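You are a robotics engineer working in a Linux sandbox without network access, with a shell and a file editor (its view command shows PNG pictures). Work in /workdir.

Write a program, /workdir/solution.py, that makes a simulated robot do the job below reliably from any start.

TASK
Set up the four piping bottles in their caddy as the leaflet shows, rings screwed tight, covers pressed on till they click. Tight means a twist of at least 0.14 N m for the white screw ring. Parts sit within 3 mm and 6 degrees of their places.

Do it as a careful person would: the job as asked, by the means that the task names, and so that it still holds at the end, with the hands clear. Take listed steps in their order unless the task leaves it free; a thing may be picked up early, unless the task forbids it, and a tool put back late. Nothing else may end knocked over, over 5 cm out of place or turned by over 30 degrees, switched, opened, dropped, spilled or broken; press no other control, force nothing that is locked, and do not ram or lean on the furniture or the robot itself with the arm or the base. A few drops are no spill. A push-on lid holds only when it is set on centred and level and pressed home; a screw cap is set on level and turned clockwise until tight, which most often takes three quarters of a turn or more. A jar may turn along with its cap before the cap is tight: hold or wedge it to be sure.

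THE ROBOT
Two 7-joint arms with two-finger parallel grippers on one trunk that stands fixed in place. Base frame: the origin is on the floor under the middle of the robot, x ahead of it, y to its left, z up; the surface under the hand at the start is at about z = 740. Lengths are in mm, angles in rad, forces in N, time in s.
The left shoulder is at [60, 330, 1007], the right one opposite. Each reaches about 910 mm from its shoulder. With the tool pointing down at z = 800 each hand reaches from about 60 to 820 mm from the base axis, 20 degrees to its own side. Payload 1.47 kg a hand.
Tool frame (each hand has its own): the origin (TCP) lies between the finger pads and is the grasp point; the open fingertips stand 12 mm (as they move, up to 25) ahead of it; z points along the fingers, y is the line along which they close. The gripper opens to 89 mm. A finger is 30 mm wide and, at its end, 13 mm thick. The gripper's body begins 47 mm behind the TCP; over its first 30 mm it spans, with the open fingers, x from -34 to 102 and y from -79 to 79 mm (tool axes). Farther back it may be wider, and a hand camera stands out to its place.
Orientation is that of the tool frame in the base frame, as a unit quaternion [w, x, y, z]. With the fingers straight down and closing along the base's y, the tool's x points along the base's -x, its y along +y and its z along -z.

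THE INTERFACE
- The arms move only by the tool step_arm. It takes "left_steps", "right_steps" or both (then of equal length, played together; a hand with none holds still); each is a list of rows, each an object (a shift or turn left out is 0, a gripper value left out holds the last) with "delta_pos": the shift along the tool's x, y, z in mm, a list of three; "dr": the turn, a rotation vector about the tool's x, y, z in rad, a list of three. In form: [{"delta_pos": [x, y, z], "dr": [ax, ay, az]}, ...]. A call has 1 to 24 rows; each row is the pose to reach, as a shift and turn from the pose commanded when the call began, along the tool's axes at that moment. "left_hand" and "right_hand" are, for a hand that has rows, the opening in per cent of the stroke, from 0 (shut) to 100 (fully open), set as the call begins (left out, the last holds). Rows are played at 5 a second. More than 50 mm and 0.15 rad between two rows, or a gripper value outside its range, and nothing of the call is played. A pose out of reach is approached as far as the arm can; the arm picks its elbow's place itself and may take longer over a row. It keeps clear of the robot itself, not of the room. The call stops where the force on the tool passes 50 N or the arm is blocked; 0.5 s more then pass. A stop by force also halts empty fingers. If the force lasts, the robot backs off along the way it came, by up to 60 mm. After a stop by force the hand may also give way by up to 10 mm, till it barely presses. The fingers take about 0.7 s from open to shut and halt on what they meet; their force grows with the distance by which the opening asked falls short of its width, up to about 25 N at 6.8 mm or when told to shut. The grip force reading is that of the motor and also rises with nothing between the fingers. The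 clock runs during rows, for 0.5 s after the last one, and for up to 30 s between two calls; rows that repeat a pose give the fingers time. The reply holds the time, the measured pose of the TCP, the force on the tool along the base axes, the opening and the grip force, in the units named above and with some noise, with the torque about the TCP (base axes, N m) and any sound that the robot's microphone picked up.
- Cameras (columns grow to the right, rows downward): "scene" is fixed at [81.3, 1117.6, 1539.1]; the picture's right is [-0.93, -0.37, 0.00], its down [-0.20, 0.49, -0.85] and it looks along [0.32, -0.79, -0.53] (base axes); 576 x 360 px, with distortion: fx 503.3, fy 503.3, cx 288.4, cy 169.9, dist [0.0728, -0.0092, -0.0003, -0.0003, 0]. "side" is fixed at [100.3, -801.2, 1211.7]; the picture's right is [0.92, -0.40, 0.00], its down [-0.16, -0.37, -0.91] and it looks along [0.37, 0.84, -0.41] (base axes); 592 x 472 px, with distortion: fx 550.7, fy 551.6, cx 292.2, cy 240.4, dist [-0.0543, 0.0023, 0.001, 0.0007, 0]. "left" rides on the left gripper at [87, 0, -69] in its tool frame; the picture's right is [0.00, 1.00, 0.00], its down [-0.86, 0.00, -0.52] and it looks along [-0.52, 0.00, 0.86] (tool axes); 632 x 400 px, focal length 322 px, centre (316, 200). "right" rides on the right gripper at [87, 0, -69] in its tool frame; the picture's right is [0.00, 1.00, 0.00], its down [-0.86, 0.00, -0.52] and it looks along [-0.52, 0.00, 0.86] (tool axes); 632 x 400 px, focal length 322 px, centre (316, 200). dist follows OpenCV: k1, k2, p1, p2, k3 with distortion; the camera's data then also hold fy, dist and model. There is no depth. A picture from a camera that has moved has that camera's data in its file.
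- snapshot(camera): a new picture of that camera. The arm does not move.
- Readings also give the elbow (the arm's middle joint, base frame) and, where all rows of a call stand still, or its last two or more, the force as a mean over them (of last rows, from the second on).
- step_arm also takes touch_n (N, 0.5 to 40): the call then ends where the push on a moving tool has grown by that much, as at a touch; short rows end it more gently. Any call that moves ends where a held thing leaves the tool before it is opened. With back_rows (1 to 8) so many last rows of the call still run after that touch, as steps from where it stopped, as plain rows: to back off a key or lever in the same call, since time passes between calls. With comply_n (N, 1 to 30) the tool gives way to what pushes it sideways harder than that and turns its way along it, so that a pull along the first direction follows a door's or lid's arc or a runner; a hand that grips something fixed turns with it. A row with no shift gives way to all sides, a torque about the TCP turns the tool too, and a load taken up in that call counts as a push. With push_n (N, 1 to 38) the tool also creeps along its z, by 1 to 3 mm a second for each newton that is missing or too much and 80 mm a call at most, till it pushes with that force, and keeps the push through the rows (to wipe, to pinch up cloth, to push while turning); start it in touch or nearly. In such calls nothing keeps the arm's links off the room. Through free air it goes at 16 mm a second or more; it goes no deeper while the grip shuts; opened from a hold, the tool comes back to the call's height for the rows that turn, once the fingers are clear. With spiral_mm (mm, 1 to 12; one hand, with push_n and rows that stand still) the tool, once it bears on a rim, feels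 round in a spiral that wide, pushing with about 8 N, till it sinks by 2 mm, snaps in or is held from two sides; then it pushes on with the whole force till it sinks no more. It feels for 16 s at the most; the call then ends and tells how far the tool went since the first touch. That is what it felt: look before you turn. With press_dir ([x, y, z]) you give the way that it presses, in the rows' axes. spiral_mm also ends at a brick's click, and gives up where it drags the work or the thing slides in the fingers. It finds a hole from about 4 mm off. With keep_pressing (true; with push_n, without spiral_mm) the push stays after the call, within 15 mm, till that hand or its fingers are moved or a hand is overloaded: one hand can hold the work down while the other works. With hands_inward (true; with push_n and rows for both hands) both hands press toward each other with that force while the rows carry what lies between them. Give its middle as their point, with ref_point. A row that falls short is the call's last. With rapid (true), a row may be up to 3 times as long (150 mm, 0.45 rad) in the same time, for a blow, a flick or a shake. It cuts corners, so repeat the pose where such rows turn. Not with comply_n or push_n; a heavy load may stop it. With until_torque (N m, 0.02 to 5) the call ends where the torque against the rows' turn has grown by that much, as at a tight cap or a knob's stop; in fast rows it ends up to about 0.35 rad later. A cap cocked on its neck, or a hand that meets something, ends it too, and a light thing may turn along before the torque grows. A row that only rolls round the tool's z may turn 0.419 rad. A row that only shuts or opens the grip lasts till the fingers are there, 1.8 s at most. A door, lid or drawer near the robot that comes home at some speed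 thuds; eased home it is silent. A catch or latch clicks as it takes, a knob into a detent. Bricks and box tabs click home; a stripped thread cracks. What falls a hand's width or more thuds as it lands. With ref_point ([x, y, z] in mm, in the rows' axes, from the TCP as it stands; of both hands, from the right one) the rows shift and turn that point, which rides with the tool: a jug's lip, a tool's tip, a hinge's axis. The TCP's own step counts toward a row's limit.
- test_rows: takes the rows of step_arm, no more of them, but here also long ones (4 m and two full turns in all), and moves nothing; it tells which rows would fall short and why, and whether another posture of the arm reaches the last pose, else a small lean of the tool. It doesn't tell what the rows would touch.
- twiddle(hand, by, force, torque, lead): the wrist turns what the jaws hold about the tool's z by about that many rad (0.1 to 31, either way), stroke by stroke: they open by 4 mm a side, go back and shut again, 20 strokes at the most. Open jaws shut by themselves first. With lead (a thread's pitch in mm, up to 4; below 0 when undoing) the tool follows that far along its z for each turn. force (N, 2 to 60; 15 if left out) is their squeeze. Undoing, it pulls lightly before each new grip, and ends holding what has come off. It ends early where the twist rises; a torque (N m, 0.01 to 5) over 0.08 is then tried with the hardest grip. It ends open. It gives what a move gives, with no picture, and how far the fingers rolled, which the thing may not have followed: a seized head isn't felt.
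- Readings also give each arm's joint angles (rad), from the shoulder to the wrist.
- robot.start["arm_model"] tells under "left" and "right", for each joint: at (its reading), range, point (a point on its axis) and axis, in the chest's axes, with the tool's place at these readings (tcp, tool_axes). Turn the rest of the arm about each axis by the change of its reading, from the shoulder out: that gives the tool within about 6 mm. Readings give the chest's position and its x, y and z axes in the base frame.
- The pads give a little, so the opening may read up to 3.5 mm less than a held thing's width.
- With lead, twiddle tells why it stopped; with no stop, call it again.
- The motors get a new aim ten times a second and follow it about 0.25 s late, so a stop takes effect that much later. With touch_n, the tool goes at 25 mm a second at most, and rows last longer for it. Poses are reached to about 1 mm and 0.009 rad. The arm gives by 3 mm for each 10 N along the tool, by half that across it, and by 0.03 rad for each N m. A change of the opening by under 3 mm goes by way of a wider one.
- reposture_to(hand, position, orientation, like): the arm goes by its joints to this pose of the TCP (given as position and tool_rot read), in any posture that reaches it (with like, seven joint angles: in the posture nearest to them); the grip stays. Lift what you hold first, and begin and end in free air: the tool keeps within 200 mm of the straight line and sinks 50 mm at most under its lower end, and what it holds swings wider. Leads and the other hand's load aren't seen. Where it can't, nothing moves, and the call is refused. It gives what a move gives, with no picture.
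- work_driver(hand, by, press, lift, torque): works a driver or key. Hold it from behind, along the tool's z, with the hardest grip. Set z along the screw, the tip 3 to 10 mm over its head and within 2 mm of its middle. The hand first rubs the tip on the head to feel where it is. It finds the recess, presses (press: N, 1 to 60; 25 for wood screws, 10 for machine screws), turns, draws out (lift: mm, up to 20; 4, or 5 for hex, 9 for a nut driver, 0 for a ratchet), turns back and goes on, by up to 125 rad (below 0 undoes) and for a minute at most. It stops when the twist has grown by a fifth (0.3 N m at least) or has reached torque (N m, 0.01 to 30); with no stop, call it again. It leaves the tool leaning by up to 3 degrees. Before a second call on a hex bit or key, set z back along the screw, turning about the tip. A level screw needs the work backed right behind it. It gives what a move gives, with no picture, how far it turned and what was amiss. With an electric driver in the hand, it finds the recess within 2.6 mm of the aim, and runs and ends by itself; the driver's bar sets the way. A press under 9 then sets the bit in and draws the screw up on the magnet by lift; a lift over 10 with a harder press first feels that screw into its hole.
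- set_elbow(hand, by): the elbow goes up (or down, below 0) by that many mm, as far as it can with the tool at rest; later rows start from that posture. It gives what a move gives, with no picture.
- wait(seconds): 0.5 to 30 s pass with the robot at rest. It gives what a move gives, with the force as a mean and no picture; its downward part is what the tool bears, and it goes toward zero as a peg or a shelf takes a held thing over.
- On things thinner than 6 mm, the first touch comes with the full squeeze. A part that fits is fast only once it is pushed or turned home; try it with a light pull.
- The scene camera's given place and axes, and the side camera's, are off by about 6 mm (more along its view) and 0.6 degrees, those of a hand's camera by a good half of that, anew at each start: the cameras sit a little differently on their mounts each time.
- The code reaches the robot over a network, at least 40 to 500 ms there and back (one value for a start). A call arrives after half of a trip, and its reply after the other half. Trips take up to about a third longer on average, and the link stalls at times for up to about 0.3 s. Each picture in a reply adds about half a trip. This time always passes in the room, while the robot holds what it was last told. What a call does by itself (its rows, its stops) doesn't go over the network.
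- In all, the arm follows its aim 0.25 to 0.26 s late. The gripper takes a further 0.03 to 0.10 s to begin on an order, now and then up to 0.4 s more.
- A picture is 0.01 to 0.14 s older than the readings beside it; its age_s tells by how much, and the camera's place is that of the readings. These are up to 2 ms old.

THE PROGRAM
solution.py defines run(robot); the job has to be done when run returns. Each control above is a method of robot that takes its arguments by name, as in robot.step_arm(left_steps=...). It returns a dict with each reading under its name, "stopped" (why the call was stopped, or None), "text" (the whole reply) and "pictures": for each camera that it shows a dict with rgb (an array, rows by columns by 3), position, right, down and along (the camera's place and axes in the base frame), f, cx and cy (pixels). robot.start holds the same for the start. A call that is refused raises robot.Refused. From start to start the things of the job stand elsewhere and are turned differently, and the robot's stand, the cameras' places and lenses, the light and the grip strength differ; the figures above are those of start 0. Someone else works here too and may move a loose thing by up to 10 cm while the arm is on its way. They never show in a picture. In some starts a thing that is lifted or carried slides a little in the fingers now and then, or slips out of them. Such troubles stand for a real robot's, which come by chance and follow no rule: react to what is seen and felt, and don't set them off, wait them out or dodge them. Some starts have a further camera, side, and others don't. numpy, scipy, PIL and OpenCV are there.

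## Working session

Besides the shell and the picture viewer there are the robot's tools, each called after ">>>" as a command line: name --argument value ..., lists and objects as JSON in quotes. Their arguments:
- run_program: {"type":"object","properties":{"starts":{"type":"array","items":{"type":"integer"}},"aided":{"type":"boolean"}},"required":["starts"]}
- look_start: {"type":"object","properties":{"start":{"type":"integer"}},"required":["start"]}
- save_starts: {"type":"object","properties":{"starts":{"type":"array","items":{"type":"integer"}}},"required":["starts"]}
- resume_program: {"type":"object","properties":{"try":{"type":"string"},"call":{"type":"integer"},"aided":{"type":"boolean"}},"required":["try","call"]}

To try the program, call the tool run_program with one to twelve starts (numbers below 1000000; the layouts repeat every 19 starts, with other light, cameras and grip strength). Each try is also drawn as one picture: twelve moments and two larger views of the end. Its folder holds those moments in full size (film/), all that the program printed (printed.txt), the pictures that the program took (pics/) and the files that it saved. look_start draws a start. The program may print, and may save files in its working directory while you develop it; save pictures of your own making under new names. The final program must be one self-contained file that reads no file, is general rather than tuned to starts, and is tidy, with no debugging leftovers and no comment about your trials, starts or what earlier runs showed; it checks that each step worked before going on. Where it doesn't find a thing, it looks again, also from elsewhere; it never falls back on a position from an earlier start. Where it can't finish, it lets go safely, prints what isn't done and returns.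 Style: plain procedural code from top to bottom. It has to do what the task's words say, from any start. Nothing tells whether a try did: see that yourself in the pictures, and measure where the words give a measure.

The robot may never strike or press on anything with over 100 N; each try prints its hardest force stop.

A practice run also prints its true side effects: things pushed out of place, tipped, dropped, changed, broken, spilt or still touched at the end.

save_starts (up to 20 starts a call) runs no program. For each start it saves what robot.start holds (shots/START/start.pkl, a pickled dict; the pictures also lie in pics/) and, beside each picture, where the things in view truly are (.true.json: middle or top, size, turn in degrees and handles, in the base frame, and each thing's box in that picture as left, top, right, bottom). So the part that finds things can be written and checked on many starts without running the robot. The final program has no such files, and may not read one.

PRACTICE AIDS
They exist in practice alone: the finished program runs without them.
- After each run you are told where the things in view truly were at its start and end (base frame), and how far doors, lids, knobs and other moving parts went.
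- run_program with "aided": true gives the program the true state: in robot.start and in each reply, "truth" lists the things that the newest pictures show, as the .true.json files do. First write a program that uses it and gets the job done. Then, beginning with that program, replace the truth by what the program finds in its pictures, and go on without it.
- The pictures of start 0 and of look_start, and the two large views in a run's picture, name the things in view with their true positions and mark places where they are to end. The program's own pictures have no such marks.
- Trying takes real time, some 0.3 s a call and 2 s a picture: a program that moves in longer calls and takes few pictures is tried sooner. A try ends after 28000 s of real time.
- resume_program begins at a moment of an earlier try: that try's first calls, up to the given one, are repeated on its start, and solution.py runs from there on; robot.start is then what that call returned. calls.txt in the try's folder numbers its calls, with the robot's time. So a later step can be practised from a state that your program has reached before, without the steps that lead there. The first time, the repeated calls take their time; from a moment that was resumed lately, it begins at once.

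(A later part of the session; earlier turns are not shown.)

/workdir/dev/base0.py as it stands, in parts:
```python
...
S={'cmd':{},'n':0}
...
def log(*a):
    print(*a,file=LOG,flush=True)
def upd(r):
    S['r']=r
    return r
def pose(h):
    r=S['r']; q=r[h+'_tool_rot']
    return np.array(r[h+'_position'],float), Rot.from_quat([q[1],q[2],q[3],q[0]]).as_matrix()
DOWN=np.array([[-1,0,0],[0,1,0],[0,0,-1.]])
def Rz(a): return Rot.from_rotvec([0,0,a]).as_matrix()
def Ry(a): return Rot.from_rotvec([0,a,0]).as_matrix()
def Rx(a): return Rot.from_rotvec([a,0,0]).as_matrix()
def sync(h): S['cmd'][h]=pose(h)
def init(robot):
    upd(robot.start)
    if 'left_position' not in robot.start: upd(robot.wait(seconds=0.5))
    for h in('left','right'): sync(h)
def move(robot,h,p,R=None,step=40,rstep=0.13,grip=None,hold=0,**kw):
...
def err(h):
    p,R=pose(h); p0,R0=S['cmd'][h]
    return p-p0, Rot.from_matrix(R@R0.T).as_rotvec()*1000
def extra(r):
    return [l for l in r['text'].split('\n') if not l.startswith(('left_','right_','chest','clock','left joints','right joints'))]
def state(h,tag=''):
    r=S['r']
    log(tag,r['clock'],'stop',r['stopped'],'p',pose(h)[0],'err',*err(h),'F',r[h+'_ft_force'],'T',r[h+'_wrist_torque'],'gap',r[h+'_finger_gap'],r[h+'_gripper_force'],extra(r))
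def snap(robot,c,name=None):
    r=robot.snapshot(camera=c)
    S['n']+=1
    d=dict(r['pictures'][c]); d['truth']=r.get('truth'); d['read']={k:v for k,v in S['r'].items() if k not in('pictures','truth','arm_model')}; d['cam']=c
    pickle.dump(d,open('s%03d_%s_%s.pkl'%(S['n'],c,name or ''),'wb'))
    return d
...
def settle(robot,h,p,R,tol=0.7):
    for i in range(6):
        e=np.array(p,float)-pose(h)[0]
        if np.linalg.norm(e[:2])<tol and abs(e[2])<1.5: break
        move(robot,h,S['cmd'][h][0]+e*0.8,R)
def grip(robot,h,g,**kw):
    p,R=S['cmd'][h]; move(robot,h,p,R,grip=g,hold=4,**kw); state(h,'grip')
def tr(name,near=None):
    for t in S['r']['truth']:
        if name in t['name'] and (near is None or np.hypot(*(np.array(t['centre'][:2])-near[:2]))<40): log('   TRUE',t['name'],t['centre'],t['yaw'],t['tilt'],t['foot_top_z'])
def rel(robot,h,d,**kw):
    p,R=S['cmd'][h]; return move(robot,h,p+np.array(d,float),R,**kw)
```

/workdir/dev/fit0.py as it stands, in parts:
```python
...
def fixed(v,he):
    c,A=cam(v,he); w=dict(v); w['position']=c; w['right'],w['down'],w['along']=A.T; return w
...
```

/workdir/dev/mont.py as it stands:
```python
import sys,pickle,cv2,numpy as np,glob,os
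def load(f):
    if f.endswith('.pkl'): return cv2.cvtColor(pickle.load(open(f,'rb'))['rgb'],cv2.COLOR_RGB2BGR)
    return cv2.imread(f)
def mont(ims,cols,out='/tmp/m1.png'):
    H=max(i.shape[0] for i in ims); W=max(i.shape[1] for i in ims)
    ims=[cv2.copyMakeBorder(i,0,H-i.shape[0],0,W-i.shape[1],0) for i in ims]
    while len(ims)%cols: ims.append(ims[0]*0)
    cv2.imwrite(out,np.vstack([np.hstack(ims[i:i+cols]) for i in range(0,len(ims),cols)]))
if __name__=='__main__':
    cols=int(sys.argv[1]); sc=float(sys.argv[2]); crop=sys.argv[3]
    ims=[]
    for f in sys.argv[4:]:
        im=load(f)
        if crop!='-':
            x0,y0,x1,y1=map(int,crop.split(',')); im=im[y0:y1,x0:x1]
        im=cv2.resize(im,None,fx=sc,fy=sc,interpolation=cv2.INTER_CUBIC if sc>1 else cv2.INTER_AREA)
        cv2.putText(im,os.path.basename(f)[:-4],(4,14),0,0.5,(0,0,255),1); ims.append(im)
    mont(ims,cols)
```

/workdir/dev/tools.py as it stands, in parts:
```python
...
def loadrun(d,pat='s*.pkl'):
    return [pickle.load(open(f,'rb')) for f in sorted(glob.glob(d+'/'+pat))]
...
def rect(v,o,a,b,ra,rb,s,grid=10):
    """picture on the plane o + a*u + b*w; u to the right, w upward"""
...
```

View /tmp/m1.png

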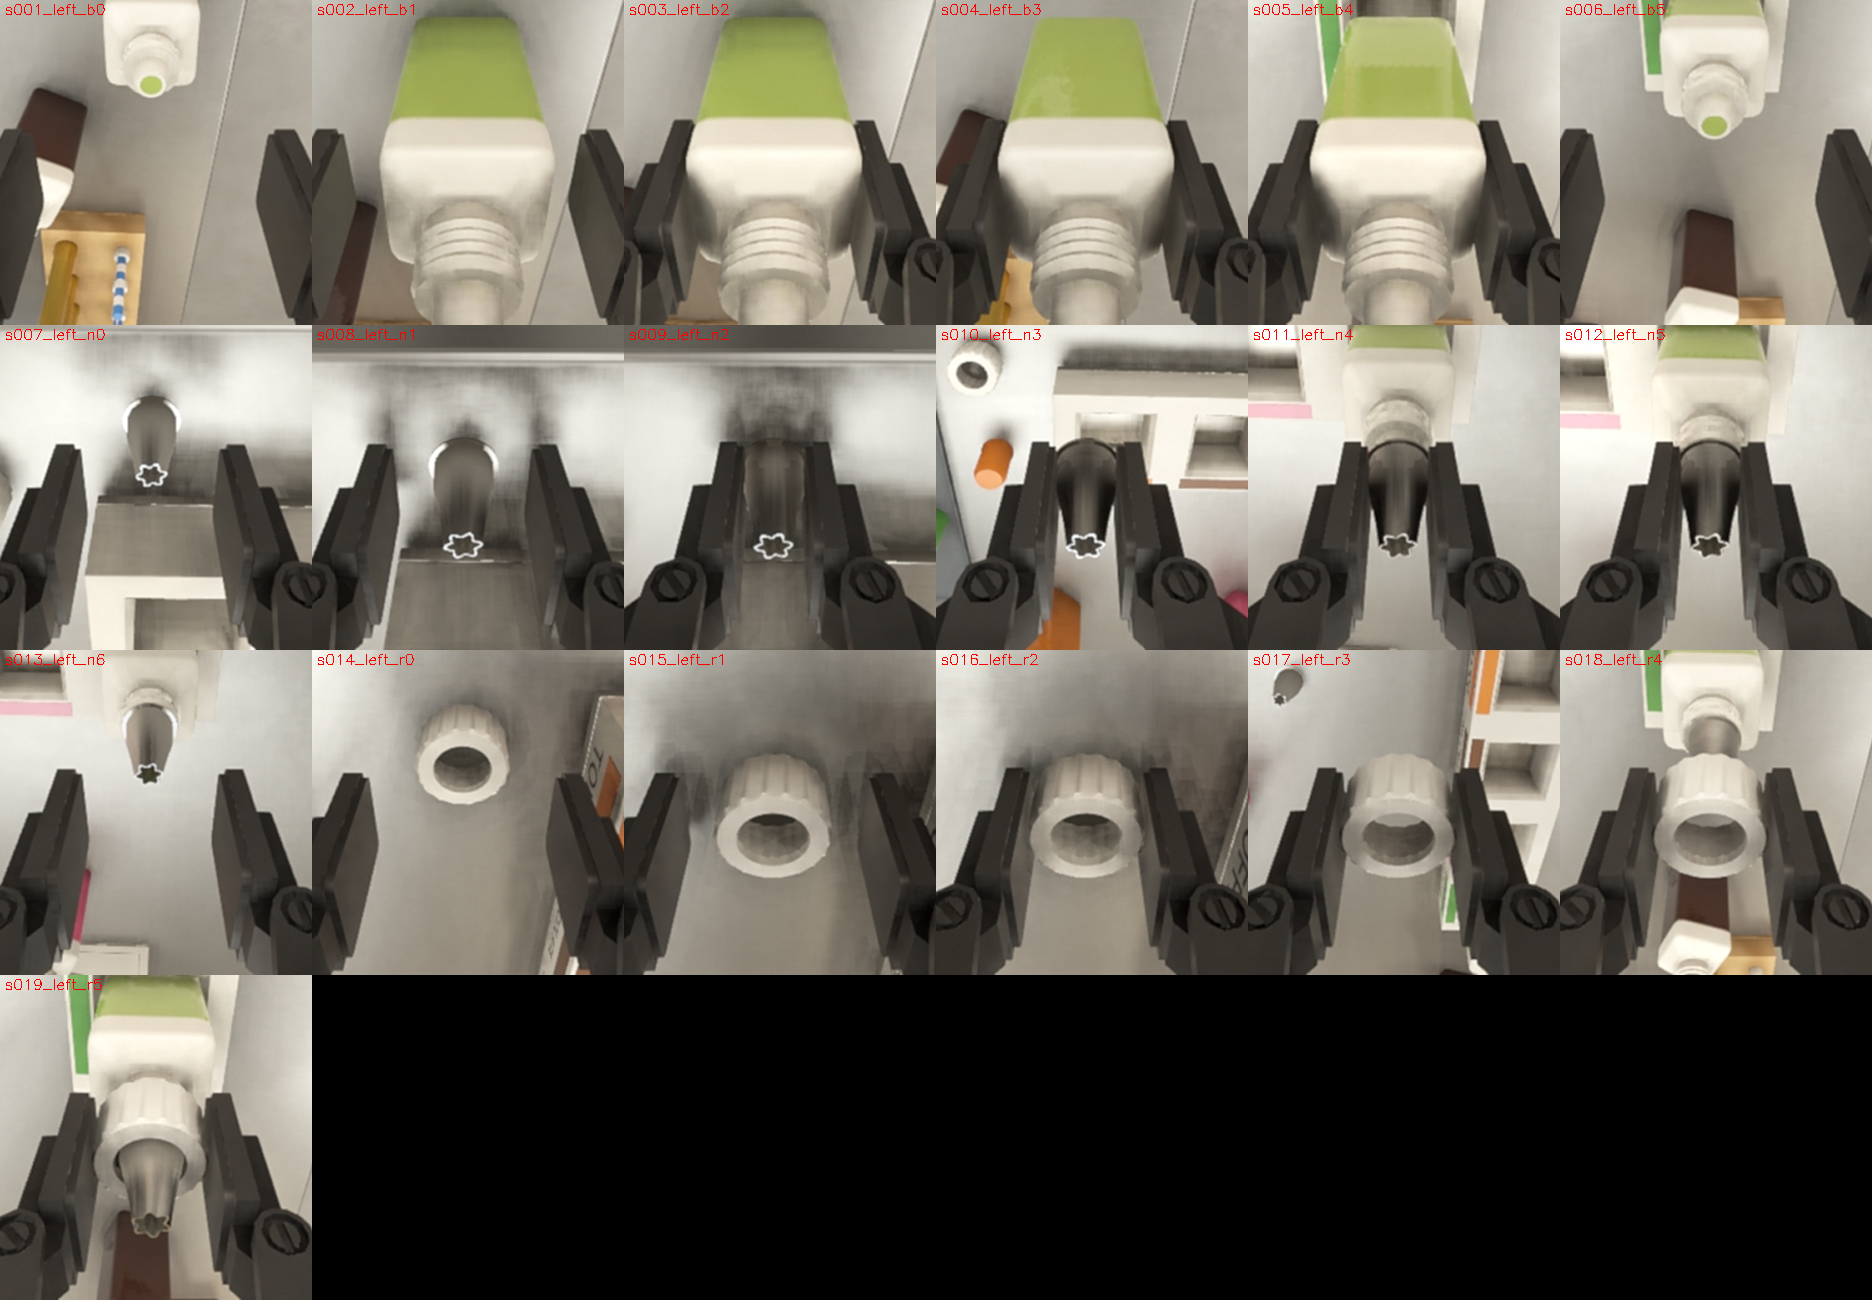

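```bash
cd /workdir; sed -i "s/'stop',r\['stopped'\],/'stop',(r['stopped'] or '')[:0],/; s/'left joints','right joints'))\]/'left joints','right joints'))]/" dev/base0.py
python3 - <<'E'
s=open('/workdir/dev/base0.py').read()
s=s.replace("return [l for l in r['text']","return [l.replace(\"; the commanded pose now lies on the row's line, as far along as the tool got\",'').replace('the force on the tool changed by as much as was asked','TOUCH') for l in r['text']")
s=s.replace("'err',*err(h),","")
open('/workdir/dev/base0.py','w').write(s)
E
cat dev/base0.py > solution.py; cat >> solution.py <<'E'
def run(robot):
    init(robot)
    h='left'
    a=np.radians(89.1); K=np.array([404,110.5])+112.6*np.array([np.cos(a),np.sin(a)])
    def yaw(): R=pose(h)[1]; return np.degrees(np.arctan2(-R[1,0],-R[0,0]))
    def all_(): log('yaw',yaw()); tr('ring',K); tr('pist'); tr('caddy'); tr('nozzle',K)
    upd(robot.twiddle(hand=h,by=3.0,force=15,torque=0.2,lead=3)); sync(h); state(h,'tw'); all_(); snap(robot,h,'t0')
    upd(robot.twiddle(hand=h,by=12.0,force=15,torque=0.2,lead=3)); sync(h); state(h,'tw'); all_(); snap(robot,h,'t1')
    upd(robot.twiddle(hand=h,by=6.0,force=15,torque=0.2,lead=3)); sync(h); state(h,'tw'); all_(); snap(robot,h,'t2')
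    p,R=S['cmd'][h]
    grip(robot,h,0)
    for i in range(6):
        move(robot,h,p,Rz(-0.01*(i+1))@R,hold=2); state(h,'probe')
    all_()
    grip(robot,h,60)
    rel(robot,h,[0,0,50]); snap(robot,h,'t3')
    move(robot,h,[*K,950],Rz(1.57)@DOWN)
    N=[439,-90]; R=Rz(1.57)@DOWN
    move(robot,h,[*N,950],R,grip=50); move(robot,h,[*N,810],R); settle(robot,h,[*N,810],R); snap(robot,h,'c0')
    move(robot,h,[*N,775],R,step=10); state(h); snap(robot,h,'c1')
    grip(robot,h,0); snap(robot,h,'c2'); tr('cover',N)
    rel(robot,h,[0,0,170],hold=1); state(h,'lifted'); snap(robot,h,'c3'); tr('cover',N)
    move(robot,h,[*K,930],R); settle(robot,h,[*K,930],R); state(h); snap(robot,h,'c4'); tr('cover',K)
    move(robot,h,[*K,870],R,step=3,touch_n=4); state(h,'down'); tr('cover',K); snap(robot,h,'c5')
    for i in range(8):
        rel(robot,h,[0,0,-1.2],hold=2); state(h,'press'); tr('cover',K)
        if S['r'][h+'_ft_force'][2]>30: break
    snap(robot,h,'c6')
E
```

```text
(no output)
```

>>> resume_program --try "008_start0" --call 55 --aided true

```text
start 0: the program ran to its end; ended at 210 s after 41 calls; force stops 0; side effects: pp cover0 is still touched; picture: runs/009_start0/film.png
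truly, at the start (base frame, mm): bottle caddy middle [404.0, 111.0, 761.0], turned 89.0 degrees; toffee bottle middle [638.0, -55.0, 798.0], turned -138.0 degrees; steel star nozzle middle [665.0, -273.0, 748.0], turned -171.0 degrees; chocolate bottle middle [418.0, 433.0, 798.0], turned -113.0 degrees; steel star nozzle middle [438.0, -309.0, 760.0], turned 25.0 degrees; raspberry bottle middle [642.0, 140.0, 798.0], turned 156.0 degrees; steel star nozzle middle [325.0, -17.0, 756.0], turned 9.0 degrees; pistachio bottle middle [350.0, 327.0, 798.0], turned 94.0 degrees; steel star nozzle middle [567.0, 22.0, 756.0], turned 61.0 degrees; white screw ring middle [362.0, -95.0, 749.0], turned 80.0 degrees; orange tip cover middle [439.0, -90.0, 757.0], turned -10.0 degrees; white screw ring middle [486.0, -18.0, 749.0], turned -172.0 degrees; brown tip cover middle [665.0, -188.0, 757.0], turned -26.0 degrees; white screw ring middle [447.0, -377.0, 749.0], turned -179.0 degrees; pink tip cover middle [592.0, -378.0, 757.0], turned -92.0 degrees; white screw ring middle [569.0, -77.0, 749.0], turned -115.0 degrees
truly, at the end (base frame, mm): bottle caddy middle [404.0, 111.0, 761.0], turned 89.0 degrees; toffee bottle middle [638.0, -55.0, 798.0], turned -138.0 degrees; steel star nozzle middle [665.0, -273.0, 748.0], turned -171.0 degrees; chocolate bottle middle [418.0, 433.0, 798.0], turned -113.0 degrees; steel star nozzle middle [438.0, -309.0, 760.0], turned 25.0 degrees; raspberry bottle middle [642.0, 140.0, 798.0], turned 156.0 degrees; steel star nozzle middle [407.0, 223.0, 870.0], turned 1.0 degrees; pistachio bottle middle [407.0, 223.0, 806.0], turned 87.0 degrees; steel star nozzle middle [567.0, 22.0, 756.0], turned 61.0 degrees; white screw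 ring middle [362.0, -95.0, 749.0], turned 80.0 degrees; orange tip cover middle [407.0, 223.0, 878.0], turned -11.0 degrees; white screw ring middle [407.0, 223.0, 852.0], turned 68.0 degrees; brown tip cover middle [665.0, -188.0, 757.0], turned -26.0 degrees; white screw ring middle [447.0, -377.0, 749.0], turned -179.0 degrees; pink tip cover middle [592.0, -378.0, 757.0], turned -92.0 degrees; white screw ring middle [569.0, -77.0, 749.0], turned -115.0 degrees
```

```bash
cd /workdir; d=$(ls -d runs/* | tail -1); cat $d/log.txt | cut -c1-460 ; tail -1 $d/calls.txt; python3 dev/mont.py 6 1.25 191,140,441,400 $d/s0*.pkl
```

```text
tw 87.2 stop  p [405.  222.3 876.1] F [-0.1, -0.1, -0.1] T [0.01, 0.0, -0.02] gap 50.5 0.0 ['fingers rolled: 3.002', 'strokes: 3']
yaw 37.55787256821599
   TRUE white screw ring [406.0, 223.0, 857.0] 17.0 0 [848.0, 867.0]
   TRUE pistachio bottle [406.0, 223.0, 806.0] 88.0 0 [748.0, 864.0]
   TRUE bottle caddy [404.0, 111.0, 761.0] 89.0 0 [740.0, 782.0]
   TRUE steel star nozzle [406.0, 223.0, 870.0] 5.0 0 [854.0, 886.0]
tw 137.9 stop  p [406.2 222.6 872.2] F [-0.1, 0.5, -0.2] T [0.0, 0.01, 0.01] gap 50.0 0.1 ['fingers rolled: 12.008', 'strokes: 5']
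yaw 70.05123427822575
   TRUE white screw ring [406.0, 223.0, 854.0] 53.0 0 [844.0, 863.0]
   TRUE pistachio bottle [406.0, 223.0, 806.0] 87.0 0 [748.0, 864.0]
   TRUE bottle caddy [404.0, 111.0, 761.0] 89.0 0 [740.0, 782.0]
   TRUE steel star nozzle [406.0, 223.0, 870.0] 3.0 0 [854.0, 886.0]
tw 167.1 stop  p [405.9 222.7 870.6] F [0.8, 0.2, 0.9] T [0.01, 0.03, -0.02] gap 48.9 0.1 ['fingers rolled: 6.004', 'strokes: 4']
yaw 85.78684167359395
   TRUE white screw ring [406.0, 223.0, 852.0] 71.0 0 [843.0, 861.0]
   TRUE pistachio bottle [406.0, 223.0, 806.0] 87.0 0 [748.0, 864.0]
   TRUE bottle caddy [404.0, 111.0, 761.0] 89.0 0 [740.0, 782.0]
   TRUE steel star nozzle [406.0, 223.0, 870.0] 3.0 0 [854.0, 886.0]
grip 169.3 stop  p [406.1 222.7 870.6] F [0.7, -0.3, 0.0] T [0.01, -0.02, -0.01] gap 32.4 25.1 []
probe 170.6 stop  p [406.2 222.6 870.6] F [-0.4, 0.2, -0.9] T [0.0, 0.01, 0.0] gap 32.4 24.8 []
probe 171.9 stop  p [406.1 223.6 871. ] F [-0.2, -0.8, 0.0] T [-0.16, -0.08, 0.02] gap 32.4 25.2 []
probe 173.1 stop  p [406.5 224.  870.8] F [-0.6, -2.3, -0.1] T [-0.16, 0.07, 0.04] gap 32.4 25.1 []
probe 174.4 stop  p [406.5 223.8 870.7] F [0.7, -1.0, -0.7] T [0.0, -0.02, 0.03] gap 32.4 25.0 []
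probe 175.7 stop  p [406.5 223.8 870.7] F [0.3, 0.3, 0.5] T [0.0, -0.02, 0.06] gap 32.4 24.9 []
probe 176.9 stop  p [406.6 223.7 870.7] F [-0.3, -0.6, 0.5] T [0.0, -0.02, 0.02] gap 32.4 24.7 []
yaw 82.78388493489922
   TRUE white screw ring [406.0, 224.0, 852.0] 68.0 0 [843.0, 861.0]
   TRUE pistachio bottle [406.0, 223.0, 806.0] 87.0 0 [748.0, 864.0]
   TRUE bottle caddy [404.0, 111.0, 761.0] 89.0 0 [740.0, 782.0]
   TRUE steel star nozzle [406.0, 224.0, 870.0] 3.0 0 [854.0, 886.0]
grip 178.8 stop  p [406.6 223.7 870.7] F [-0.7, 0.2, -0.1] T [0.02, 0.03, 0.0] gap 53.1 0.1 []
 189.0 stop  p [441.7 -90.4 776. ] F [0.4, 1.2, -0.7] T [-0.05, -0.03, 0.01] gap 44.7 0.0 []
grip 191.5 stop  p [441.8 -90.5 776.3] F [0.1, 0.3, -0.8] T [0.01, 0.05, -0.05] gap 24.0 25.1 []
   TRUE orange tip cover [442.0, -91.0, 757.0] -11.0 0 [740.0, 774.0]
lifted 193.5 stop  p [440.4 -88.9 948.6] F [-0.8, -0.6, 0.4] T [-0.01, -0.02, 0.0] gap 24.0 25.0 []
   TRUE orange tip cover [440.0, -89.0, 929.0] -11.0 0 [912.0, 946.0]
 196.8 stop  p [405.8 222.5 929.5] F [-0.5, -0.6, -0.1] T [-0.02, 0.0, -0.04] gap 24.0 25.2 []
   TRUE orange tip cover [406.0, 223.0, 910.0] -11.0 0 [893.0, 927.0]
down 199.9 stop  p [405.6 222.7 900.9] F [0.2, -0.5, 0.8] T [-0.01, 0.03, -0.01] gap 24.0 25.2 ['stopped in row 11 (left hand): TOUCH']
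   TRUE orange tip cover [406.0, 223.0, 881.0] -11.0 0 [865.0, 898.0]
press 201.4 stop  p [407.  223.  900.8] F [-0.1, -0.3, 3.2] T [-0.07, -0.03, -0.01] gap 24.0 25.1 []
   TRUE orange tip cover [407.0, 223.0, 881.0] -11.0 0 [865.0, 898.0]
press 202.7 stop  p [407.  222.6 900.8] F [0.0, 1.1, 6.0] T [0.05, -0.01, 0.01] gap 24.0 25.2 []
   TRUE orange tip cover [407.0, 223.0, 881.0] -11.0 0 [865.0, 898.0]
press 203.9 stop  p [406.7 222.8 900. ] F [-0.1, -0.2, 1.4] T [0.04, 0.03, 0.01] gap 24.0 24.7 []
   TRUE orange tip cover [407.0, 223.0, 881.0] -11.0 0 [864.0, 897.0]
press 205.2 stop  p [406.1 223.1 897.1] F [-1.0, 0.6, 5.6] T [0.05, 0.06, 0.01] gap 24.0 24.7 []
   TRUE orange tip cover [406.0, 223.0, 878.0] -11.0 0 [861.0, 894.0]
press 206.5 stop  p [406. 223. 897.] F [-0.9, 1.5, 7.3] T [0.14, 0.04, -0.01] gap 24.0 25.2 []
   TRUE orange tip cover [406.0, 223.0, 878.0] -11.0 0 [861.0, 894.0]
press 207.7 stop  p [406. 223. 897.] F [-0.6, 2.4, 8.6] T [0.14, 0.09, 0.0] gap 24.0 24.3 []
   TRUE orange tip cover [406.0, 223.0, 878.0] -11.0 0 [861.0, 894.0]
press 208.9 stop  p [406.2 222.9 897. ] F [-2.4, 2.7, 10.7] T [0.17, 0.17, 0.03] gap 24.0 24.8 []
   TRUE orange tip cover [406.0, 223.0, 878.0] -11.0 0 [861.0, 894.0]
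press 210.2 stop  p [406.7 222.7 897.1] F [-4.7, 2.2, 16.9] T [0.11, 0.31, 0.0] gap 24.0 25.2 []
   TRUE orange tip cover [407.0, 223.0, 878.0] -11.0 0 [861.0, 894.0]
96 210.3 s snapshot
```

View /tmp/m1.png

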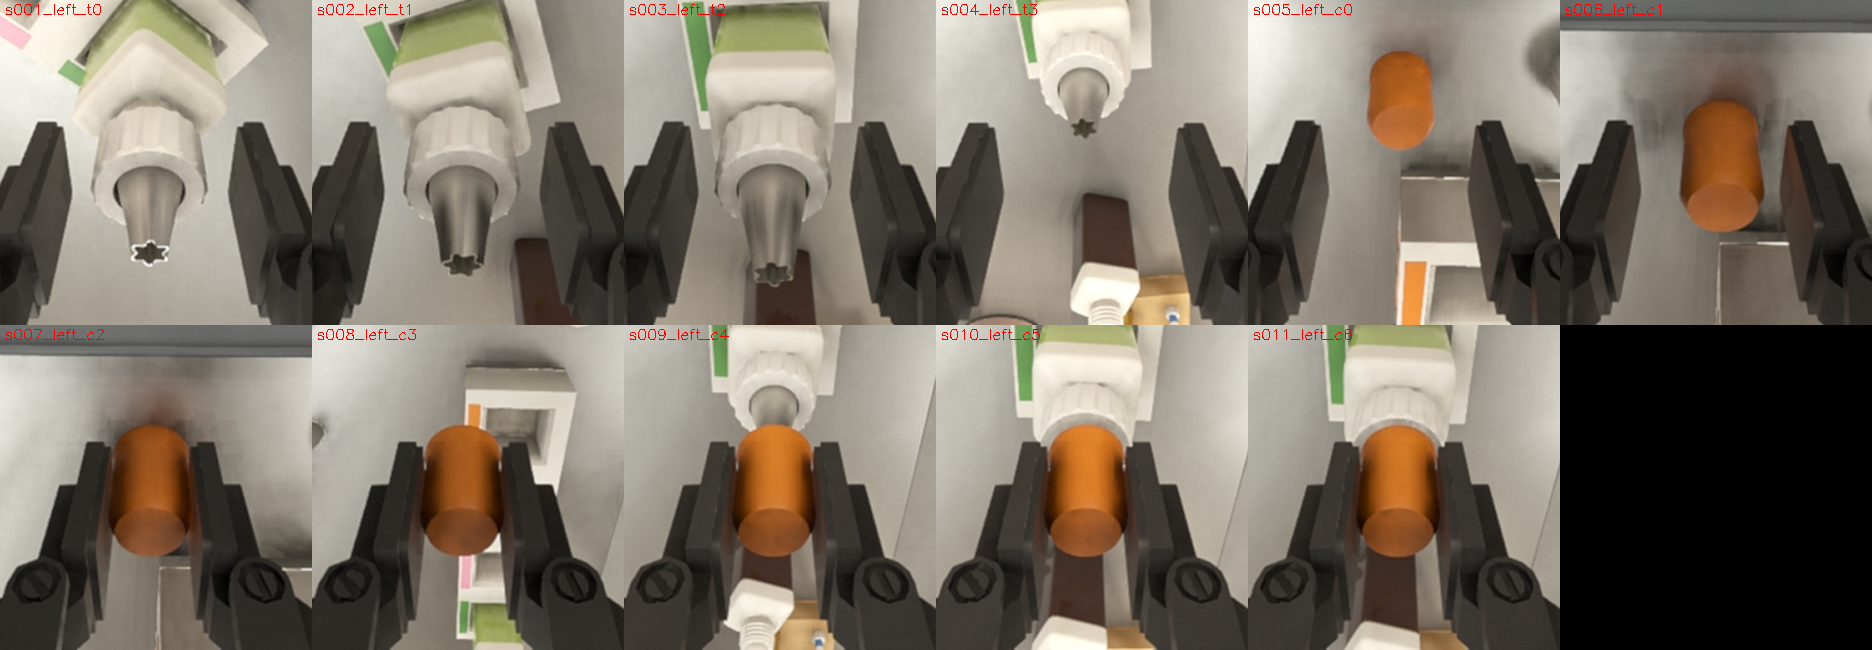

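```bash
cd /workdir; sed -n 54,64p runs/009_start0/calls.txt; cat dev/base0.py > solution.py; cat >> solution.py <<'E'
def run(robot):
    init(robot)
    h='left'
    a=np.radians(89.1); K=np.array([404,110.5])+112.6*np.array([np.cos(a),np.sin(a)])
    def yaw(): R=pose(h)[1]; return np.degrees(np.arctan2(-R[1,0],-R[0,0]))
    def all_(): log('yaw',yaw()); tr('ring',K); tr('pist'); tr('caddy')
    t=time.time()
    upd(robot.twiddle(hand=h,by=12.0,force=15,torque=0.2,lead=2)); sync(h); state(h,'tw'); all_(); snap(robot,h,'t2')
    log(time.time()-t,list(S['r']))
    p,R=S['cmd'][h]
    grip(robot,h,0)
    for i in range(8):
        move(robot,h,p,Rz(-0.015*(i+1))@R,hold=3); state(h,'probe')
        if S['r'][h+'_wrist_torque'][2]>0.19: break
    all_()
    grip(robot,h,60)
    rel(robot,h,[0,0,50]); snap(robot,h,'t3')
    move(robot,h,[*K,950],Rz(1.57)@DOWN)
    N=[439,-90]; R=Rz(1.57)@DOWN
    move(robot,h,[*N,950],R,grip=50); move(robot,h,[*N,810],R); settle(robot,h,[*N,810],R)
    move(robot,h,[*N,775],R,step=10); state(h)
    grip(robot,h,0); tr('cover',N)
    rel(robot,h,[0,0,170],hold=1)
    move(robot,h,[*K,930],R); settle(robot,h,[*K,930],R)
    move(robot,h,[*K,870],R,step=3,touch_n=3); state(h,'down'); tr('cover',K)
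    rel(robot,h,[0,0,-15],step=1,touch_n=20); state(h,'press'); tr('cover',K); log(list(S['r']))
    rel(robot,h,[0,0,-0],hold=3,push_n=25); state(h,'press'); tr('cover',K)
    for i in range(10):
        rel(robot,h,[0,0,1.5],hold=2); state(h,'pull'); tr('cover',K)
E
```

```text
54 67.1 s snapshot
55 70.8 s step_arm
56 87.2 s twiddle
57 87.3 s snapshot
58 137.9 s twiddle
59 138.1 s snapshot
60 167.1 s twiddle
61 167.2 s snapshot
62 169.3 s step_arm
63 170.6 s step_arm
64 171.9 s step_arm
```

>>> resume_program --try "009_start0" --call 60 --aided true

```text
start 0: the program ran to its end; ended at 258 s after 35 calls; force stops 0; side effects: pp cover0 is still touched; picture: runs/010_start0/film.png
truly, at the start (base frame, mm): bottle caddy middle [404.0, 111.0, 761.0], turned 89.0 degrees; toffee bottle middle [638.0, -55.0, 798.0], turned -138.0 degrees; steel star nozzle middle [665.0, -273.0, 748.0], turned -171.0 degrees; chocolate bottle middle [418.0, 433.0, 798.0], turned -113.0 degrees; steel star nozzle middle [438.0, -309.0, 760.0], turned 25.0 degrees; raspberry bottle middle [642.0, 140.0, 798.0], turned 156.0 degrees; steel star nozzle middle [325.0, -17.0, 756.0], turned 9.0 degrees; pistachio bottle middle [350.0, 327.0, 798.0], turned 94.0 degrees; steel star nozzle middle [567.0, 22.0, 756.0], turned 61.0 degrees; white screw ring middle [362.0, -95.0, 749.0], turned 80.0 degrees; orange tip cover middle [439.0, -90.0, 757.0], turned -10.0 degrees; white screw ring middle [486.0, -18.0, 749.0], turned -172.0 degrees; brown tip cover middle [665.0, -188.0, 757.0], turned -26.0 degrees; white screw ring middle [447.0, -377.0, 749.0], turned -179.0 degrees; pink tip cover middle [592.0, -378.0, 757.0], turned -92.0 degrees; white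 screw ring middle [569.0, -77.0, 749.0], turned -115.0 degrees
truly, at the end (base frame, mm): bottle caddy middle [404.0, 111.0, 761.0], turned 89.0 degrees; toffee bottle middle [638.0, -55.0, 798.0], turned -138.0 degrees; steel star nozzle middle [665.0, -273.0, 748.0], turned -171.0 degrees; chocolate bottle middle [418.0, 433.0, 798.0], turned -113.0 degrees; steel star nozzle middle [438.0, -309.0, 760.0], turned 25.0 degrees; raspberry bottle middle [642.0, 140.0, 798.0], turned 156.0 degrees; steel star nozzle middle [406.0, 222.0, 870.0], turned -2.0 degrees; pistachio bottle middle [407.0, 223.0, 806.0], turned 88.0 degrees; steel star nozzle middle [567.0, 22.0, 756.0], turned 61.0 degrees; white screw ring middle [362.0, -95.0, 749.0], turned 80.0 degrees; orange tip cover middle [405.0, 222.0, 877.0], turned -15.0 degrees; white screw ring middle [407.0, 223.0, 849.0], turned -31.0 degrees; brown tip cover middle [665.0, -188.0, 757.0], turned -26.0 degrees; white screw ring middle [447.0, -377.0, 749.0], turned -179.0 degrees; pink tip cover middle [592.0, -378.0, 757.0], turned -92.0 degrees; white screw ring middle [569.0, -77.0, 749.0], turned -115.0 degrees
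```

```bash
cd /workdir; d=$(ls -d runs/* | tail -1); cat $d/log.txt | cut -c1-560 ; tail -1 $d/calls.txt
```

```text
tw 204.3 stop  p [404.8 222.5 870.1] F [0.2, 0.0, -0.5] T [-0.01, -0.02, -0.01] gap 48.6 0.1 ['fingers rolled: 7.54', 'strokes: 5', 'stopped: the twist at the wrist rose to the torque asked for']
yaw 43.07546651982791
   TRUE white screw ring [406.0, 223.0, 849.0] -31.0 0 [840.0, 859.0]
   TRUE pistachio bottle [406.0, 223.0, 806.0] 89.0 0 [748.0, 864.0]
   TRUE bottle caddy [404.0, 111.0, 761.0] 89.0 0 [740.0, 782.0]
42.8315589427948 ['stopped', 'text', 'clock', 'left_position', 'left_tool_rot', 'left_ft_force', 'left_mean force', 'left_wrist_torque', 'left_finger_gap', 'left_gripper_force', 'left_joint angles', 'left_elbow', 'right_position', 'right_tool_rot', 'right_ft_force', 'right_mean force', 'right_wrist_torque', 'right_finger_gap', 'right_gripper_force', 'right_joint angles', 'right_elbow', 'chest position', 'chest axes', 'fingers rolled', 'strokes', 'truth', 'pictures']
grip 206.6 stop  p [404.9 222.4 870.1] F [0.2, -0.2, 0.5] T [0.02, 0.01, 0.01] gap 32.5 25.0 []
probe 208.1 stop  p [404.9 222.4 870.1] F [0.0, -1.4, 0.5] T [0.0, 0.04, 0.03] gap 32.5 25.1 []
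probe 209.5 stop  p [405.1 222.3 870.1] F [1.2, -0.9, 0.4] T [-0.03, -0.02, 0.0] gap 32.5 24.2 []
probe 211.0 stop  p [405.1 222.8 870.2] F [1.2, -1.3, 0.0] T [-0.05, -0.07, 0.06] gap 32.5 24.9 []
probe 212.4 stop  p [405.2 222.7 870.2] F [-0.1, -0.8, -0.3] T [-0.02, 0.0, 0.41] gap 32.5 24.8 []
yaw 40.246674318041165
   TRUE white screw ring [406.0, 223.0, 849.0] -33.0 0 [840.0, 859.0]
   TRUE pistachio bottle [406.0, 223.0, 806.0] 86.0 0 [748.0, 864.0]
   TRUE bottle caddy [404.0, 111.0, 761.0] 89.0 0 [740.0, 782.0]
grip 214.3 stop  p [404.7 222.2 870.6] F [0.0, 0.5, -0.3] T [-0.01, 0.02, 0.02] gap 52.7 0.0 []
 226.8 stop  p [439.  -90.  776.1] F [0.7, -0.5, -0.2] T [-0.04, 0.02, 0.0] gap 44.8 0.1 []
grip 228.9 stop  p [439.  -89.8 776. ] F [-0.2, -0.3, 0.0] T [0.0, -0.01, -0.03] gap 24.1 24.6 []
   TRUE orange tip cover [439.0, -90.0, 757.0] -11.0 0 [740.0, 774.0]
down 240.1 stop  p [405.5 223.  900.5] F [1.1, 0.6, -0.2] T [-0.02, -0.06, 0.01] gap 24.1 24.9 ['stopped in row 13 (left hand): TOUCH']
   TRUE orange tip cover [405.0, 222.0, 881.0] -11.0 0 [865.0, 898.0]
press 244.0 stop  p [407.2 222.  892.5] F [-3.4, 4.7, 17.0] T [0.15, 0.2, 0.0] gap 23.4 25.3 []
   TRUE orange tip cover [407.0, 222.0, 875.0] -14.0 0 [858.0, 892.0]
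['stopped', 'text', 'clock', 'left_position', 'left_tool_rot', 'left_ft_force', 'left_wrist_torque', 'left_finger_gap', 'left_gripper_force', 'left_joint angles', 'left_elbow', 'right_position', 'right_tool_rot', 'right_ft_force', 'right_wrist_torque', 'right_finger_gap', 'right_gripper_force', 'right_joint angles', 'right_elbow', "left joints allow a turn about the tool's z of", 'chest position', 'chest axes', 'truth', 'pictures']
press 245.5 stop  p [408.7 221.5 890.8] F [-4.0, 5.1, 22.6] T [0.1, 0.21, -0.02] gap 24.0 24.9 []
   TRUE orange tip cover [409.0, 221.0, 875.0] -14.0 1 [858.0, 892.0]
pull 246.7 stop  p [408.5 221.8 890.6] F [-4.2, 1.8, 18.9] T [0.03, 0.18, 0.05] gap 23.5 24.8 []
   TRUE orange tip cover [408.0, 222.0, 875.0] -15.0 0 [858.0, 892.0]
pull 248.0 stop  p [408.4 221.8 890.6] F [-4.7, 2.3, 19.0] T [-0.05, 0.17, 0.08] gap 23.5 24.6 []
   TRUE orange tip cover [408.0, 222.0, 875.0] -14.0 0 [858.0, 892.0]
pull 249.3 stop  p [408.3 221.7 890.6] F [-3.1, 1.9, 15.4] T [-0.01, 0.11, 0.01] gap 23.5 24.8 []
   TRUE orange tip cover [408.0, 222.0, 875.0] -14.0 0 [858.0, 892.0]
pull 250.6 stop  p [407.8 221.8 890.5] F [-1.5, 2.5, 11.4] T [-0.01, 0.01, 0.01] gap 23.5 25.1 []
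   TRUE orange tip cover [408.0, 222.0, 875.0] -14.0 0 [858.0, 892.0]
pull 251.8 stop  p [407.6 222.1 890.5] F [-0.3, 1.0, 9.0] T [-0.1, -0.06, 0.0] gap 23.5 25.0 []
   TRUE orange tip cover [408.0, 222.0, 875.0] -15.0 0 [858.0, 892.0]
pull 253.1 stop  p [407.4 222.  890.6] F [1.8, 0.5, 5.7] T [-0.05, -0.12, 0.01] gap 23.5 24.7 []
   TRUE orange tip cover [408.0, 222.0, 875.0] -15.0 0 [858.0, 892.0]
pull 254.4 stop  p [406.5 221.  890.6] F [1.0, 0.7, 2.7] T [0.03, -0.05, 0.0] gap 23.5 24.9 []
   TRUE orange tip cover [406.0, 221.0, 875.0] -15.0 1 [858.0, 892.0]
pull 255.7 stop  p [405.5 221.4 890.5] F [-0.6, 0.6, 0.1] T [0.03, -0.04, 0.0] gap 23.5 25.1 []
   TRUE orange tip cover [406.0, 221.0, 875.0] -15.0 1 [858.0, 892.0]
pull 257.1 stop  p [405.8 221.2 891.7] F [-0.5, 0.5, -0.2] T [0.03, 0.01, 0.01] gap 23.5 25.3 []
   TRUE orange tip cover [406.0, 221.0, 876.0] -15.0 1 [859.0, 893.0]
pull 258.4 stop  p [405.5 222.1 892.7] F [0.4, -0.5, 0.4] T [0.01, -0.02, -0.03] gap 23.5 24.9 []
   TRUE orange tip cover [405.0, 222.0, 877.0] -15.0 1 [860.0, 894.0]
95 258.4 s step_arm
```

```bash
cd /workdir; sed -n 60,72p runs/010_start0/calls.txt | tr '\n' ';'; cat > /tmp/o.py <<'E'
import sys; sys.path.insert(0,'/workdir/dev')
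from fit0 import *
from mont import mont
x=pickle.load(open('/tmp/he0.pkl','rb'))
vs=loadrun('runs/007_start0','s020*.pkl')+loadrun('runs/004_start0','s001*.pkl')
mont([rect(fixed(v,x[10:16]),[0,0,777],[1,0,0],[0,1,0],(490,580),(-190,-110),6) for v in vs],2)
E
python3 /tmp/o.py
```

```text
60 166.4 s twiddle;61 204.3 s twiddle;62 204.4 s snapshot;63 206.6 s step_arm;64 208.1 s step_arm;65 209.5 s step_arm;66 211.0 s step_arm;67 212.4 s step_arm;68 214.3 s step_arm;69 215.3 s step_arm;70 215.4 s snapshot;71 217.6 s step_arm;72 220.6 s step_arm;
```

View /tmp/m1.png

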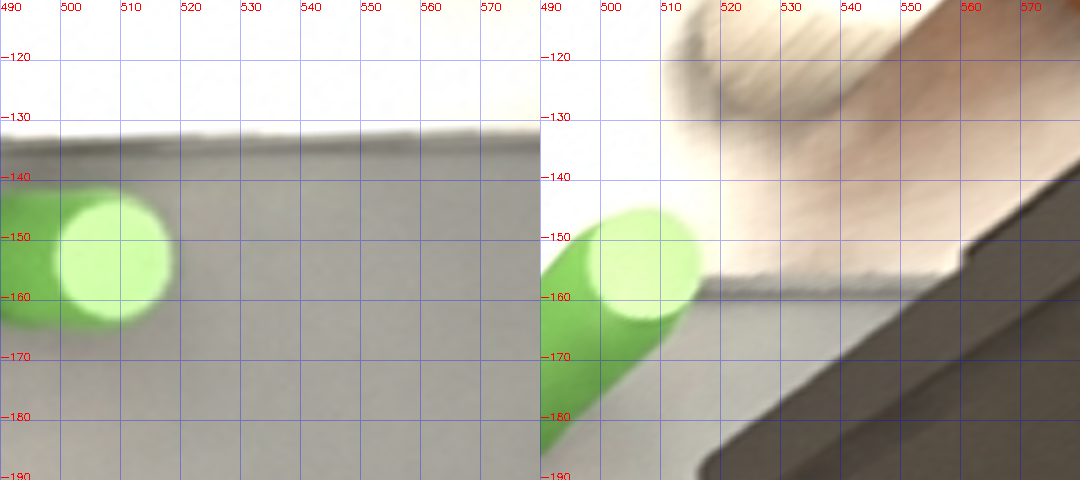

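```bash
cd /workdir; cat dev/base0.py > solution.py; cat >> solution.py <<'E'
def run(robot):
    init(robot)
    h='left'
    a=np.radians(89.1); K=np.array([404,110.5])+112.6*np.array([np.cos(a),np.sin(a)])
    N=[508.3,-153.3]; R=Rz(1.57)@DOWN
    move(robot,h,[*N,950],R,grip=50); move(robot,h,[*N,810],R); settle(robot,h,[*N,810],R)
    move(robot,h,[*N,780],R,step=10); state(h)
    grip(robot,h,0)
    rel(robot,h,[0,0,170],hold=1)
    move(robot,h,[*K,930],R); settle(robot,h,[*K,930],R)
    move(robot,h,[*K,870],R,step=3,touch_n=3); state(h,'down')
    for i in range(16):
        rel(robot,h,[0,0,-1.5],hold=2); state(h,'press')
        if S['r'][h+'_ft_force'][2]>25: break
    for i in range(16):
        rel(robot,h,[0,0,1.5],hold=2); state(h,'pull')
E
```

```text
(no output)
```

>>> resume_program --try "010_start0" --call 71 --aided true

```text
start 0: the program ran to its end; ended at 280 s after 46 calls; force stops 0; side effects: pp cover3 is still touched; picture: runs/011_start0/film.png
truly, at the start (base frame, mm): bottle caddy middle [404.0, 111.0, 761.0], turned 89.0 degrees; toffee bottle middle [638.0, -55.0, 798.0], turned -138.0 degrees; steel star nozzle middle [665.0, -273.0, 748.0], turned -171.0 degrees; chocolate bottle middle [418.0, 433.0, 798.0], turned -113.0 degrees; steel star nozzle middle [438.0, -309.0, 760.0], turned 25.0 degrees; raspberry bottle middle [642.0, 140.0, 798.0], turned 156.0 degrees; steel star nozzle middle [325.0, -17.0, 756.0], turned 9.0 degrees; pistachio bottle middle [350.0, 327.0, 798.0], turned 94.0 degrees; steel star nozzle middle [567.0, 22.0, 756.0], turned 61.0 degrees; white screw ring middle [362.0, -95.0, 749.0], turned 80.0 degrees; orange tip cover middle [439.0, -90.0, 757.0], turned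 -10.0 degrees; white screw ring middle [486.0, -18.0, 749.0], turned -172.0 degrees; brown tip cover middle [665.0, -188.0, 757.0], turned -26.0 degrees; white screw ring middle [447.0, -377.0, 749.0], turned -179.0 degrees; pink tip cover middle [592.0, -378.0, 757.0], turned -92.0 degrees; white screw ring middle [569.0, -77.0, 749.0], turned -115.0 degrees
truly, at the end (base frame, mm): bottle caddy middle [404.0, 111.0, 761.0], turned 89.0 degrees; toffee bottle middle [638.0, -55.0, 798.0], turned -138.0 degrees; steel star nozzle middle [665.0, -273.0, 748.0], turned -171.0 degrees; chocolate bottle middle [418.0, 433.0, 798.0], turned -113.0 degrees; steel star nozzle middle [438.0, -309.0, 760.0], turned 25.0 degrees; raspberry bottle middle [642.0, 140.0, 798.0], turned 156.0 degrees; steel star nozzle middle [407.0, 225.0, 883.0], turned -3.0 degrees; pistachio bottle middle [406.0, 224.0, 819.0], turned 89.0 degrees; steel star nozzle middle [567.0, 22.0, 756.0], turned 61.0 degrees; white screw ring middle [362.0, -95.0, 749.0], turned 80.0 degrees; orange tip cover middle [439.0, -90.0, 757.0], turned -10.0 degrees; white screw ring middle [406.0, 224.0, 862.0], turned -31.0 degrees; brown tip cover middle [665.0, -188.0, 757.0], turned -26.0 degrees; white screw ring middle [447.0, -377.0, 749.0], turned -179.0 degrees; pink tip cover middle [592.0, -378.0, 757.0], turned -92.0 degrees; white screw ring middle [569.0, -77.0, 749.0], turned -115.0 degrees
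```

```bash
cd /workdir; d=$(ls -d runs/* | tail -1); cat $d/log.txt | cut -c1-260 ; tail -1 $d/calls.txt
```

```text
 229.8 stop  p [ 507.3 -154.   780.7] F [-0.8, 0.5, 0.0] T [0.02, -0.01, 0.0] gap 44.0 0.1 []
grip 231.7 stop  p [ 507.3 -154.   780.9] F [0.1, 0.2, -0.9] T [0.01, -0.03, 0.03] gap 23.9 24.7 []
down 240.1 stop  p [407.1 222.2 898.7] F [0.1, -0.7, 1.0] T [0.02, 0.02, -0.01] gap 23.6 24.7 ['stopped in row 12 (left hand): TOUCH']
press 241.4 stop  p [407.4 222.1 898.6] F [-0.1, 0.0, 3.8] T [0.06, 0.06, 0.0] gap 23.6 25.1 []
press 242.7 stop  p [408.3 221.8 898.6] F [-2.5, 1.8, 8.1] T [0.1, 0.12, 0.04] gap 23.6 24.9 []
press 243.9 stop  p [408.2 221.8 898.5] F [-2.7, 0.5, 8.8] T [0.09, 0.1, 0.0] gap 23.6 24.9 []
press 245.2 stop  p [408.3 221.7 898.4] F [-3.8, 0.6, 14.1] T [0.19, 0.15, 0.02] gap 23.6 25.4 []
press 246.4 stop  p [408.3 221.4 898.1] F [-3.8, 0.7, 14.8] T [0.19, 0.21, 0.03] gap 23.6 25.0 []
press 247.7 stop  p [407.1 221.5 891.4] F [-1.5, 0.0, 4.8] T [-0.12, 0.06, 0.0] gap 23.6 24.2 ['heard: snap']
press 249.0 stop  p [407.5 221.3 891.4] F [-2.1, 1.4, 9.4] T [-0.07, 0.14, 0.01] gap 23.6 24.7 []
press 250.2 stop  p [407.6 221.5 891.4] F [-4.4, 1.0, 11.1] T [-0.13, 0.18, 0.05] gap 23.6 25.1 []
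press 251.5 stop  p [407.4 221.5 891.3] F [-4.3, 2.8, 16.8] T [-0.04, 0.22, 0.05] gap 23.6 25.3 []
press 252.8 stop  p [407.5 221.5 891.3] F [-4.5, 3.0, 19.3] T [-0.03, 0.22, 0.02] gap 23.6 24.9 []
press 254.1 stop  p [407.7 221.5 891.4] F [-6.4, 3.1, 20.8] T [-0.03, 0.28, 0.06] gap 23.6 25.3 []
press 255.3 stop  p [408.  221.3 891.4] F [-7.1, 4.9, 23.7] T [0.08, 0.34, 0.04] gap 23.6 25.1 []
press 256.6 stop  p [408.2 221.4 889.3] F [-8.1, 2.8, 20.8] T [0.06, 0.25, 0.03] gap 23.6 24.8 []
press 257.8 stop  p [408.4 221.3 887.5] F [-5.9, 2.6, 21.2] T [0.04, 0.27, 0.05] gap 23.6 24.1 []
press 259.1 stop  p [408.5 221.2 887. ] F [-6.2, 3.6, 22.2] T [0.05, 0.28, 0.04] gap 23.6 24.4 []
press 260.3 stop  p [408.8 220.9 884.8] F [-6.7, 2.5, 21.9] T [0.08, 0.31, 0.0] gap 23.6 24.7 []
pull 261.6 stop  p [407.8 221.  884.8] F [-4.2, 2.2, 18.4] T [0.01, 0.16, 0.03] gap 23.6 24.7 []
pull 262.8 stop  p [407.8 221.  884.8] F [-3.7, 1.7, 13.8] T [0.02, 0.12, -0.02] gap 23.6 25.2 []
pull 264.1 stop  p [407.7 221.  884.8] F [-3.1, 0.9, 13.4] T [0.01, 0.09, 0.02] gap 23.6 24.6 []
pull 265.4 stop  p [407.6 221.  884.8] F [-1.5, 0.8, 10.3] T [-0.02, 0.1, -0.02] gap 23.6 24.2 []
pull 266.6 stop  p [407.7 221.1 884.8] F [-1.5, -1.3, 6.6] T [-0.06, 0.03, 0.01] gap 23.6 25.0 []
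pull 267.8 stop  p [407.6 221.2 884.8] F [-1.4, -1.0, 4.7] T [-0.09, -0.03, -0.01] gap 23.6 25.0 []
pull 269.1 stop  p [406.6 221.5 884.9] F [-0.2, 0.2, 0.2] T [-0.09, -0.09, 0.03] gap 23.6 25.3 []
pull 270.3 stop  p [406.4 222.5 886.1] F [0.7, -1.5, -2.0] T [-0.12, -0.03, -0.02] gap 23.6 24.9 []
pull 271.6 stop  p [406.5 222.4 888.3] F [0.2, -0.5, -1.9] T [-0.06, -0.03, 0.0] gap 23.6 25.8 []
pull 272.9 stop  p [406.4 222.2 890. ] F [-0.3, -0.4, -2.2] T [-0.03, -0.04, -0.02] gap 23.6 24.6 []
pull 274.1 stop  p [406.5 222.1 890.6] F [-1.0, 0.4, -1.9] T [-0.04, -0.02, 0.0] gap 23.6 24.8 []
pull 275.4 stop  p [406.4 222.2 892.5] F [0.2, -0.3, -2.2] T [-0.03, 0.0, -0.02] gap 23.6 24.7 []
pull 276.6 stop  p [406.5 222.1 893. ] F [0.6, 0.3, -1.4] T [0.02, -0.02, -0.03] gap 23.6 25.1 []
pull 277.9 stop  p [406.9 222.5 895.1] F [0.2, -1.3, -2.9] T [-0.1, 0.04, 0.03] gap 23.6 24.8 []
pull 279.1 stop  p [406.7 223.1 896.4] F [-0.7, -1.1, -1.8] T [-0.12, -0.01, 0.0] gap 23.6 25.2 []
pull 280.4 stop  p [406.4 222.8 897.4] F [0.2, -0.6, -2.8] T [-0.09, -0.01, 0.01] gap 23.6 25.1 []
117 280.4 s step_arm
```

```bash
cd /workdir; cat dev/base0.py > solution.py; cat >> solution.py <<'E'
def run(robot):
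    init(robot)
    Rl=Rz(np.pi/2)@Ry(np.pi/2)@DOWN
    move(robot,'left',[450,300,1050],Rz(np.pi/2)@DOWN)
    move(robot,'left',[450,200,1000],Rz(np.pi/2)@Ry(0.8)@DOWN); move(robot,'left',[450,200,1000],Rl)
    h='right'
    for name,N,z,yaw in (('noz',[438,-309],780,0),('ring',[447,-377],776,-1.57),('cov',[592,-378],790,0),('bot',[638,-55],815,np.radians(-48))):
        R=Rz(yaw)@DOWN
        move(robot,h,[*N,950],R,grip=70); settle(robot,h,[*N,950],R); move(robot,h,[*N,z+30],R); settle(robot,h,[*N,z+30],R)
        move(robot,h,[*N,z],R,step=10); grip(robot,h,0); tr(' ',N)
        move(robot,h,[*N,1000],R)
        Rs=Rx(0.543)@Rz(-np.pi/2)@DOWN
        P=np.array([450,106,989.])-Rs[:,2]*(15 if name!='bot' else -5)
        move(robot,h,P-[0,80,0],Rs); move(robot,h,P,Rs,hold=2); state(h); snap(robot,'left',name)
        if name=='bot':
            move(robot,h,P-[0,30,0]-Rs[:,2]*25,Rs,hold=2); snap(robot,'left',name)
            Rs=Rx(0.543)@Rz(-np.pi/4)@DOWN
            move(robot,h,P-[0,30,0]-Rs[:,2]*25,Rs,hold=2); snap(robot,'left',name)
        else:
            Rs=Rx(1.4)@Rz(-np.pi/2)@DOWN
            move(robot,h,P-[0,0,0],Rs,hold=2); state(h); snap(robot,'left',name)
        move(robot,h,P-[0,120,0],Rs)
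        move(robot,h,[*N,1000],R); move(robot,h,[*N,z+10],R); move(robot,h,[*N,z-3],R,touch_n=3); grip(robot,h,70); move(robot,h,[*N,950],R)
E
```

```text
(no output)
```

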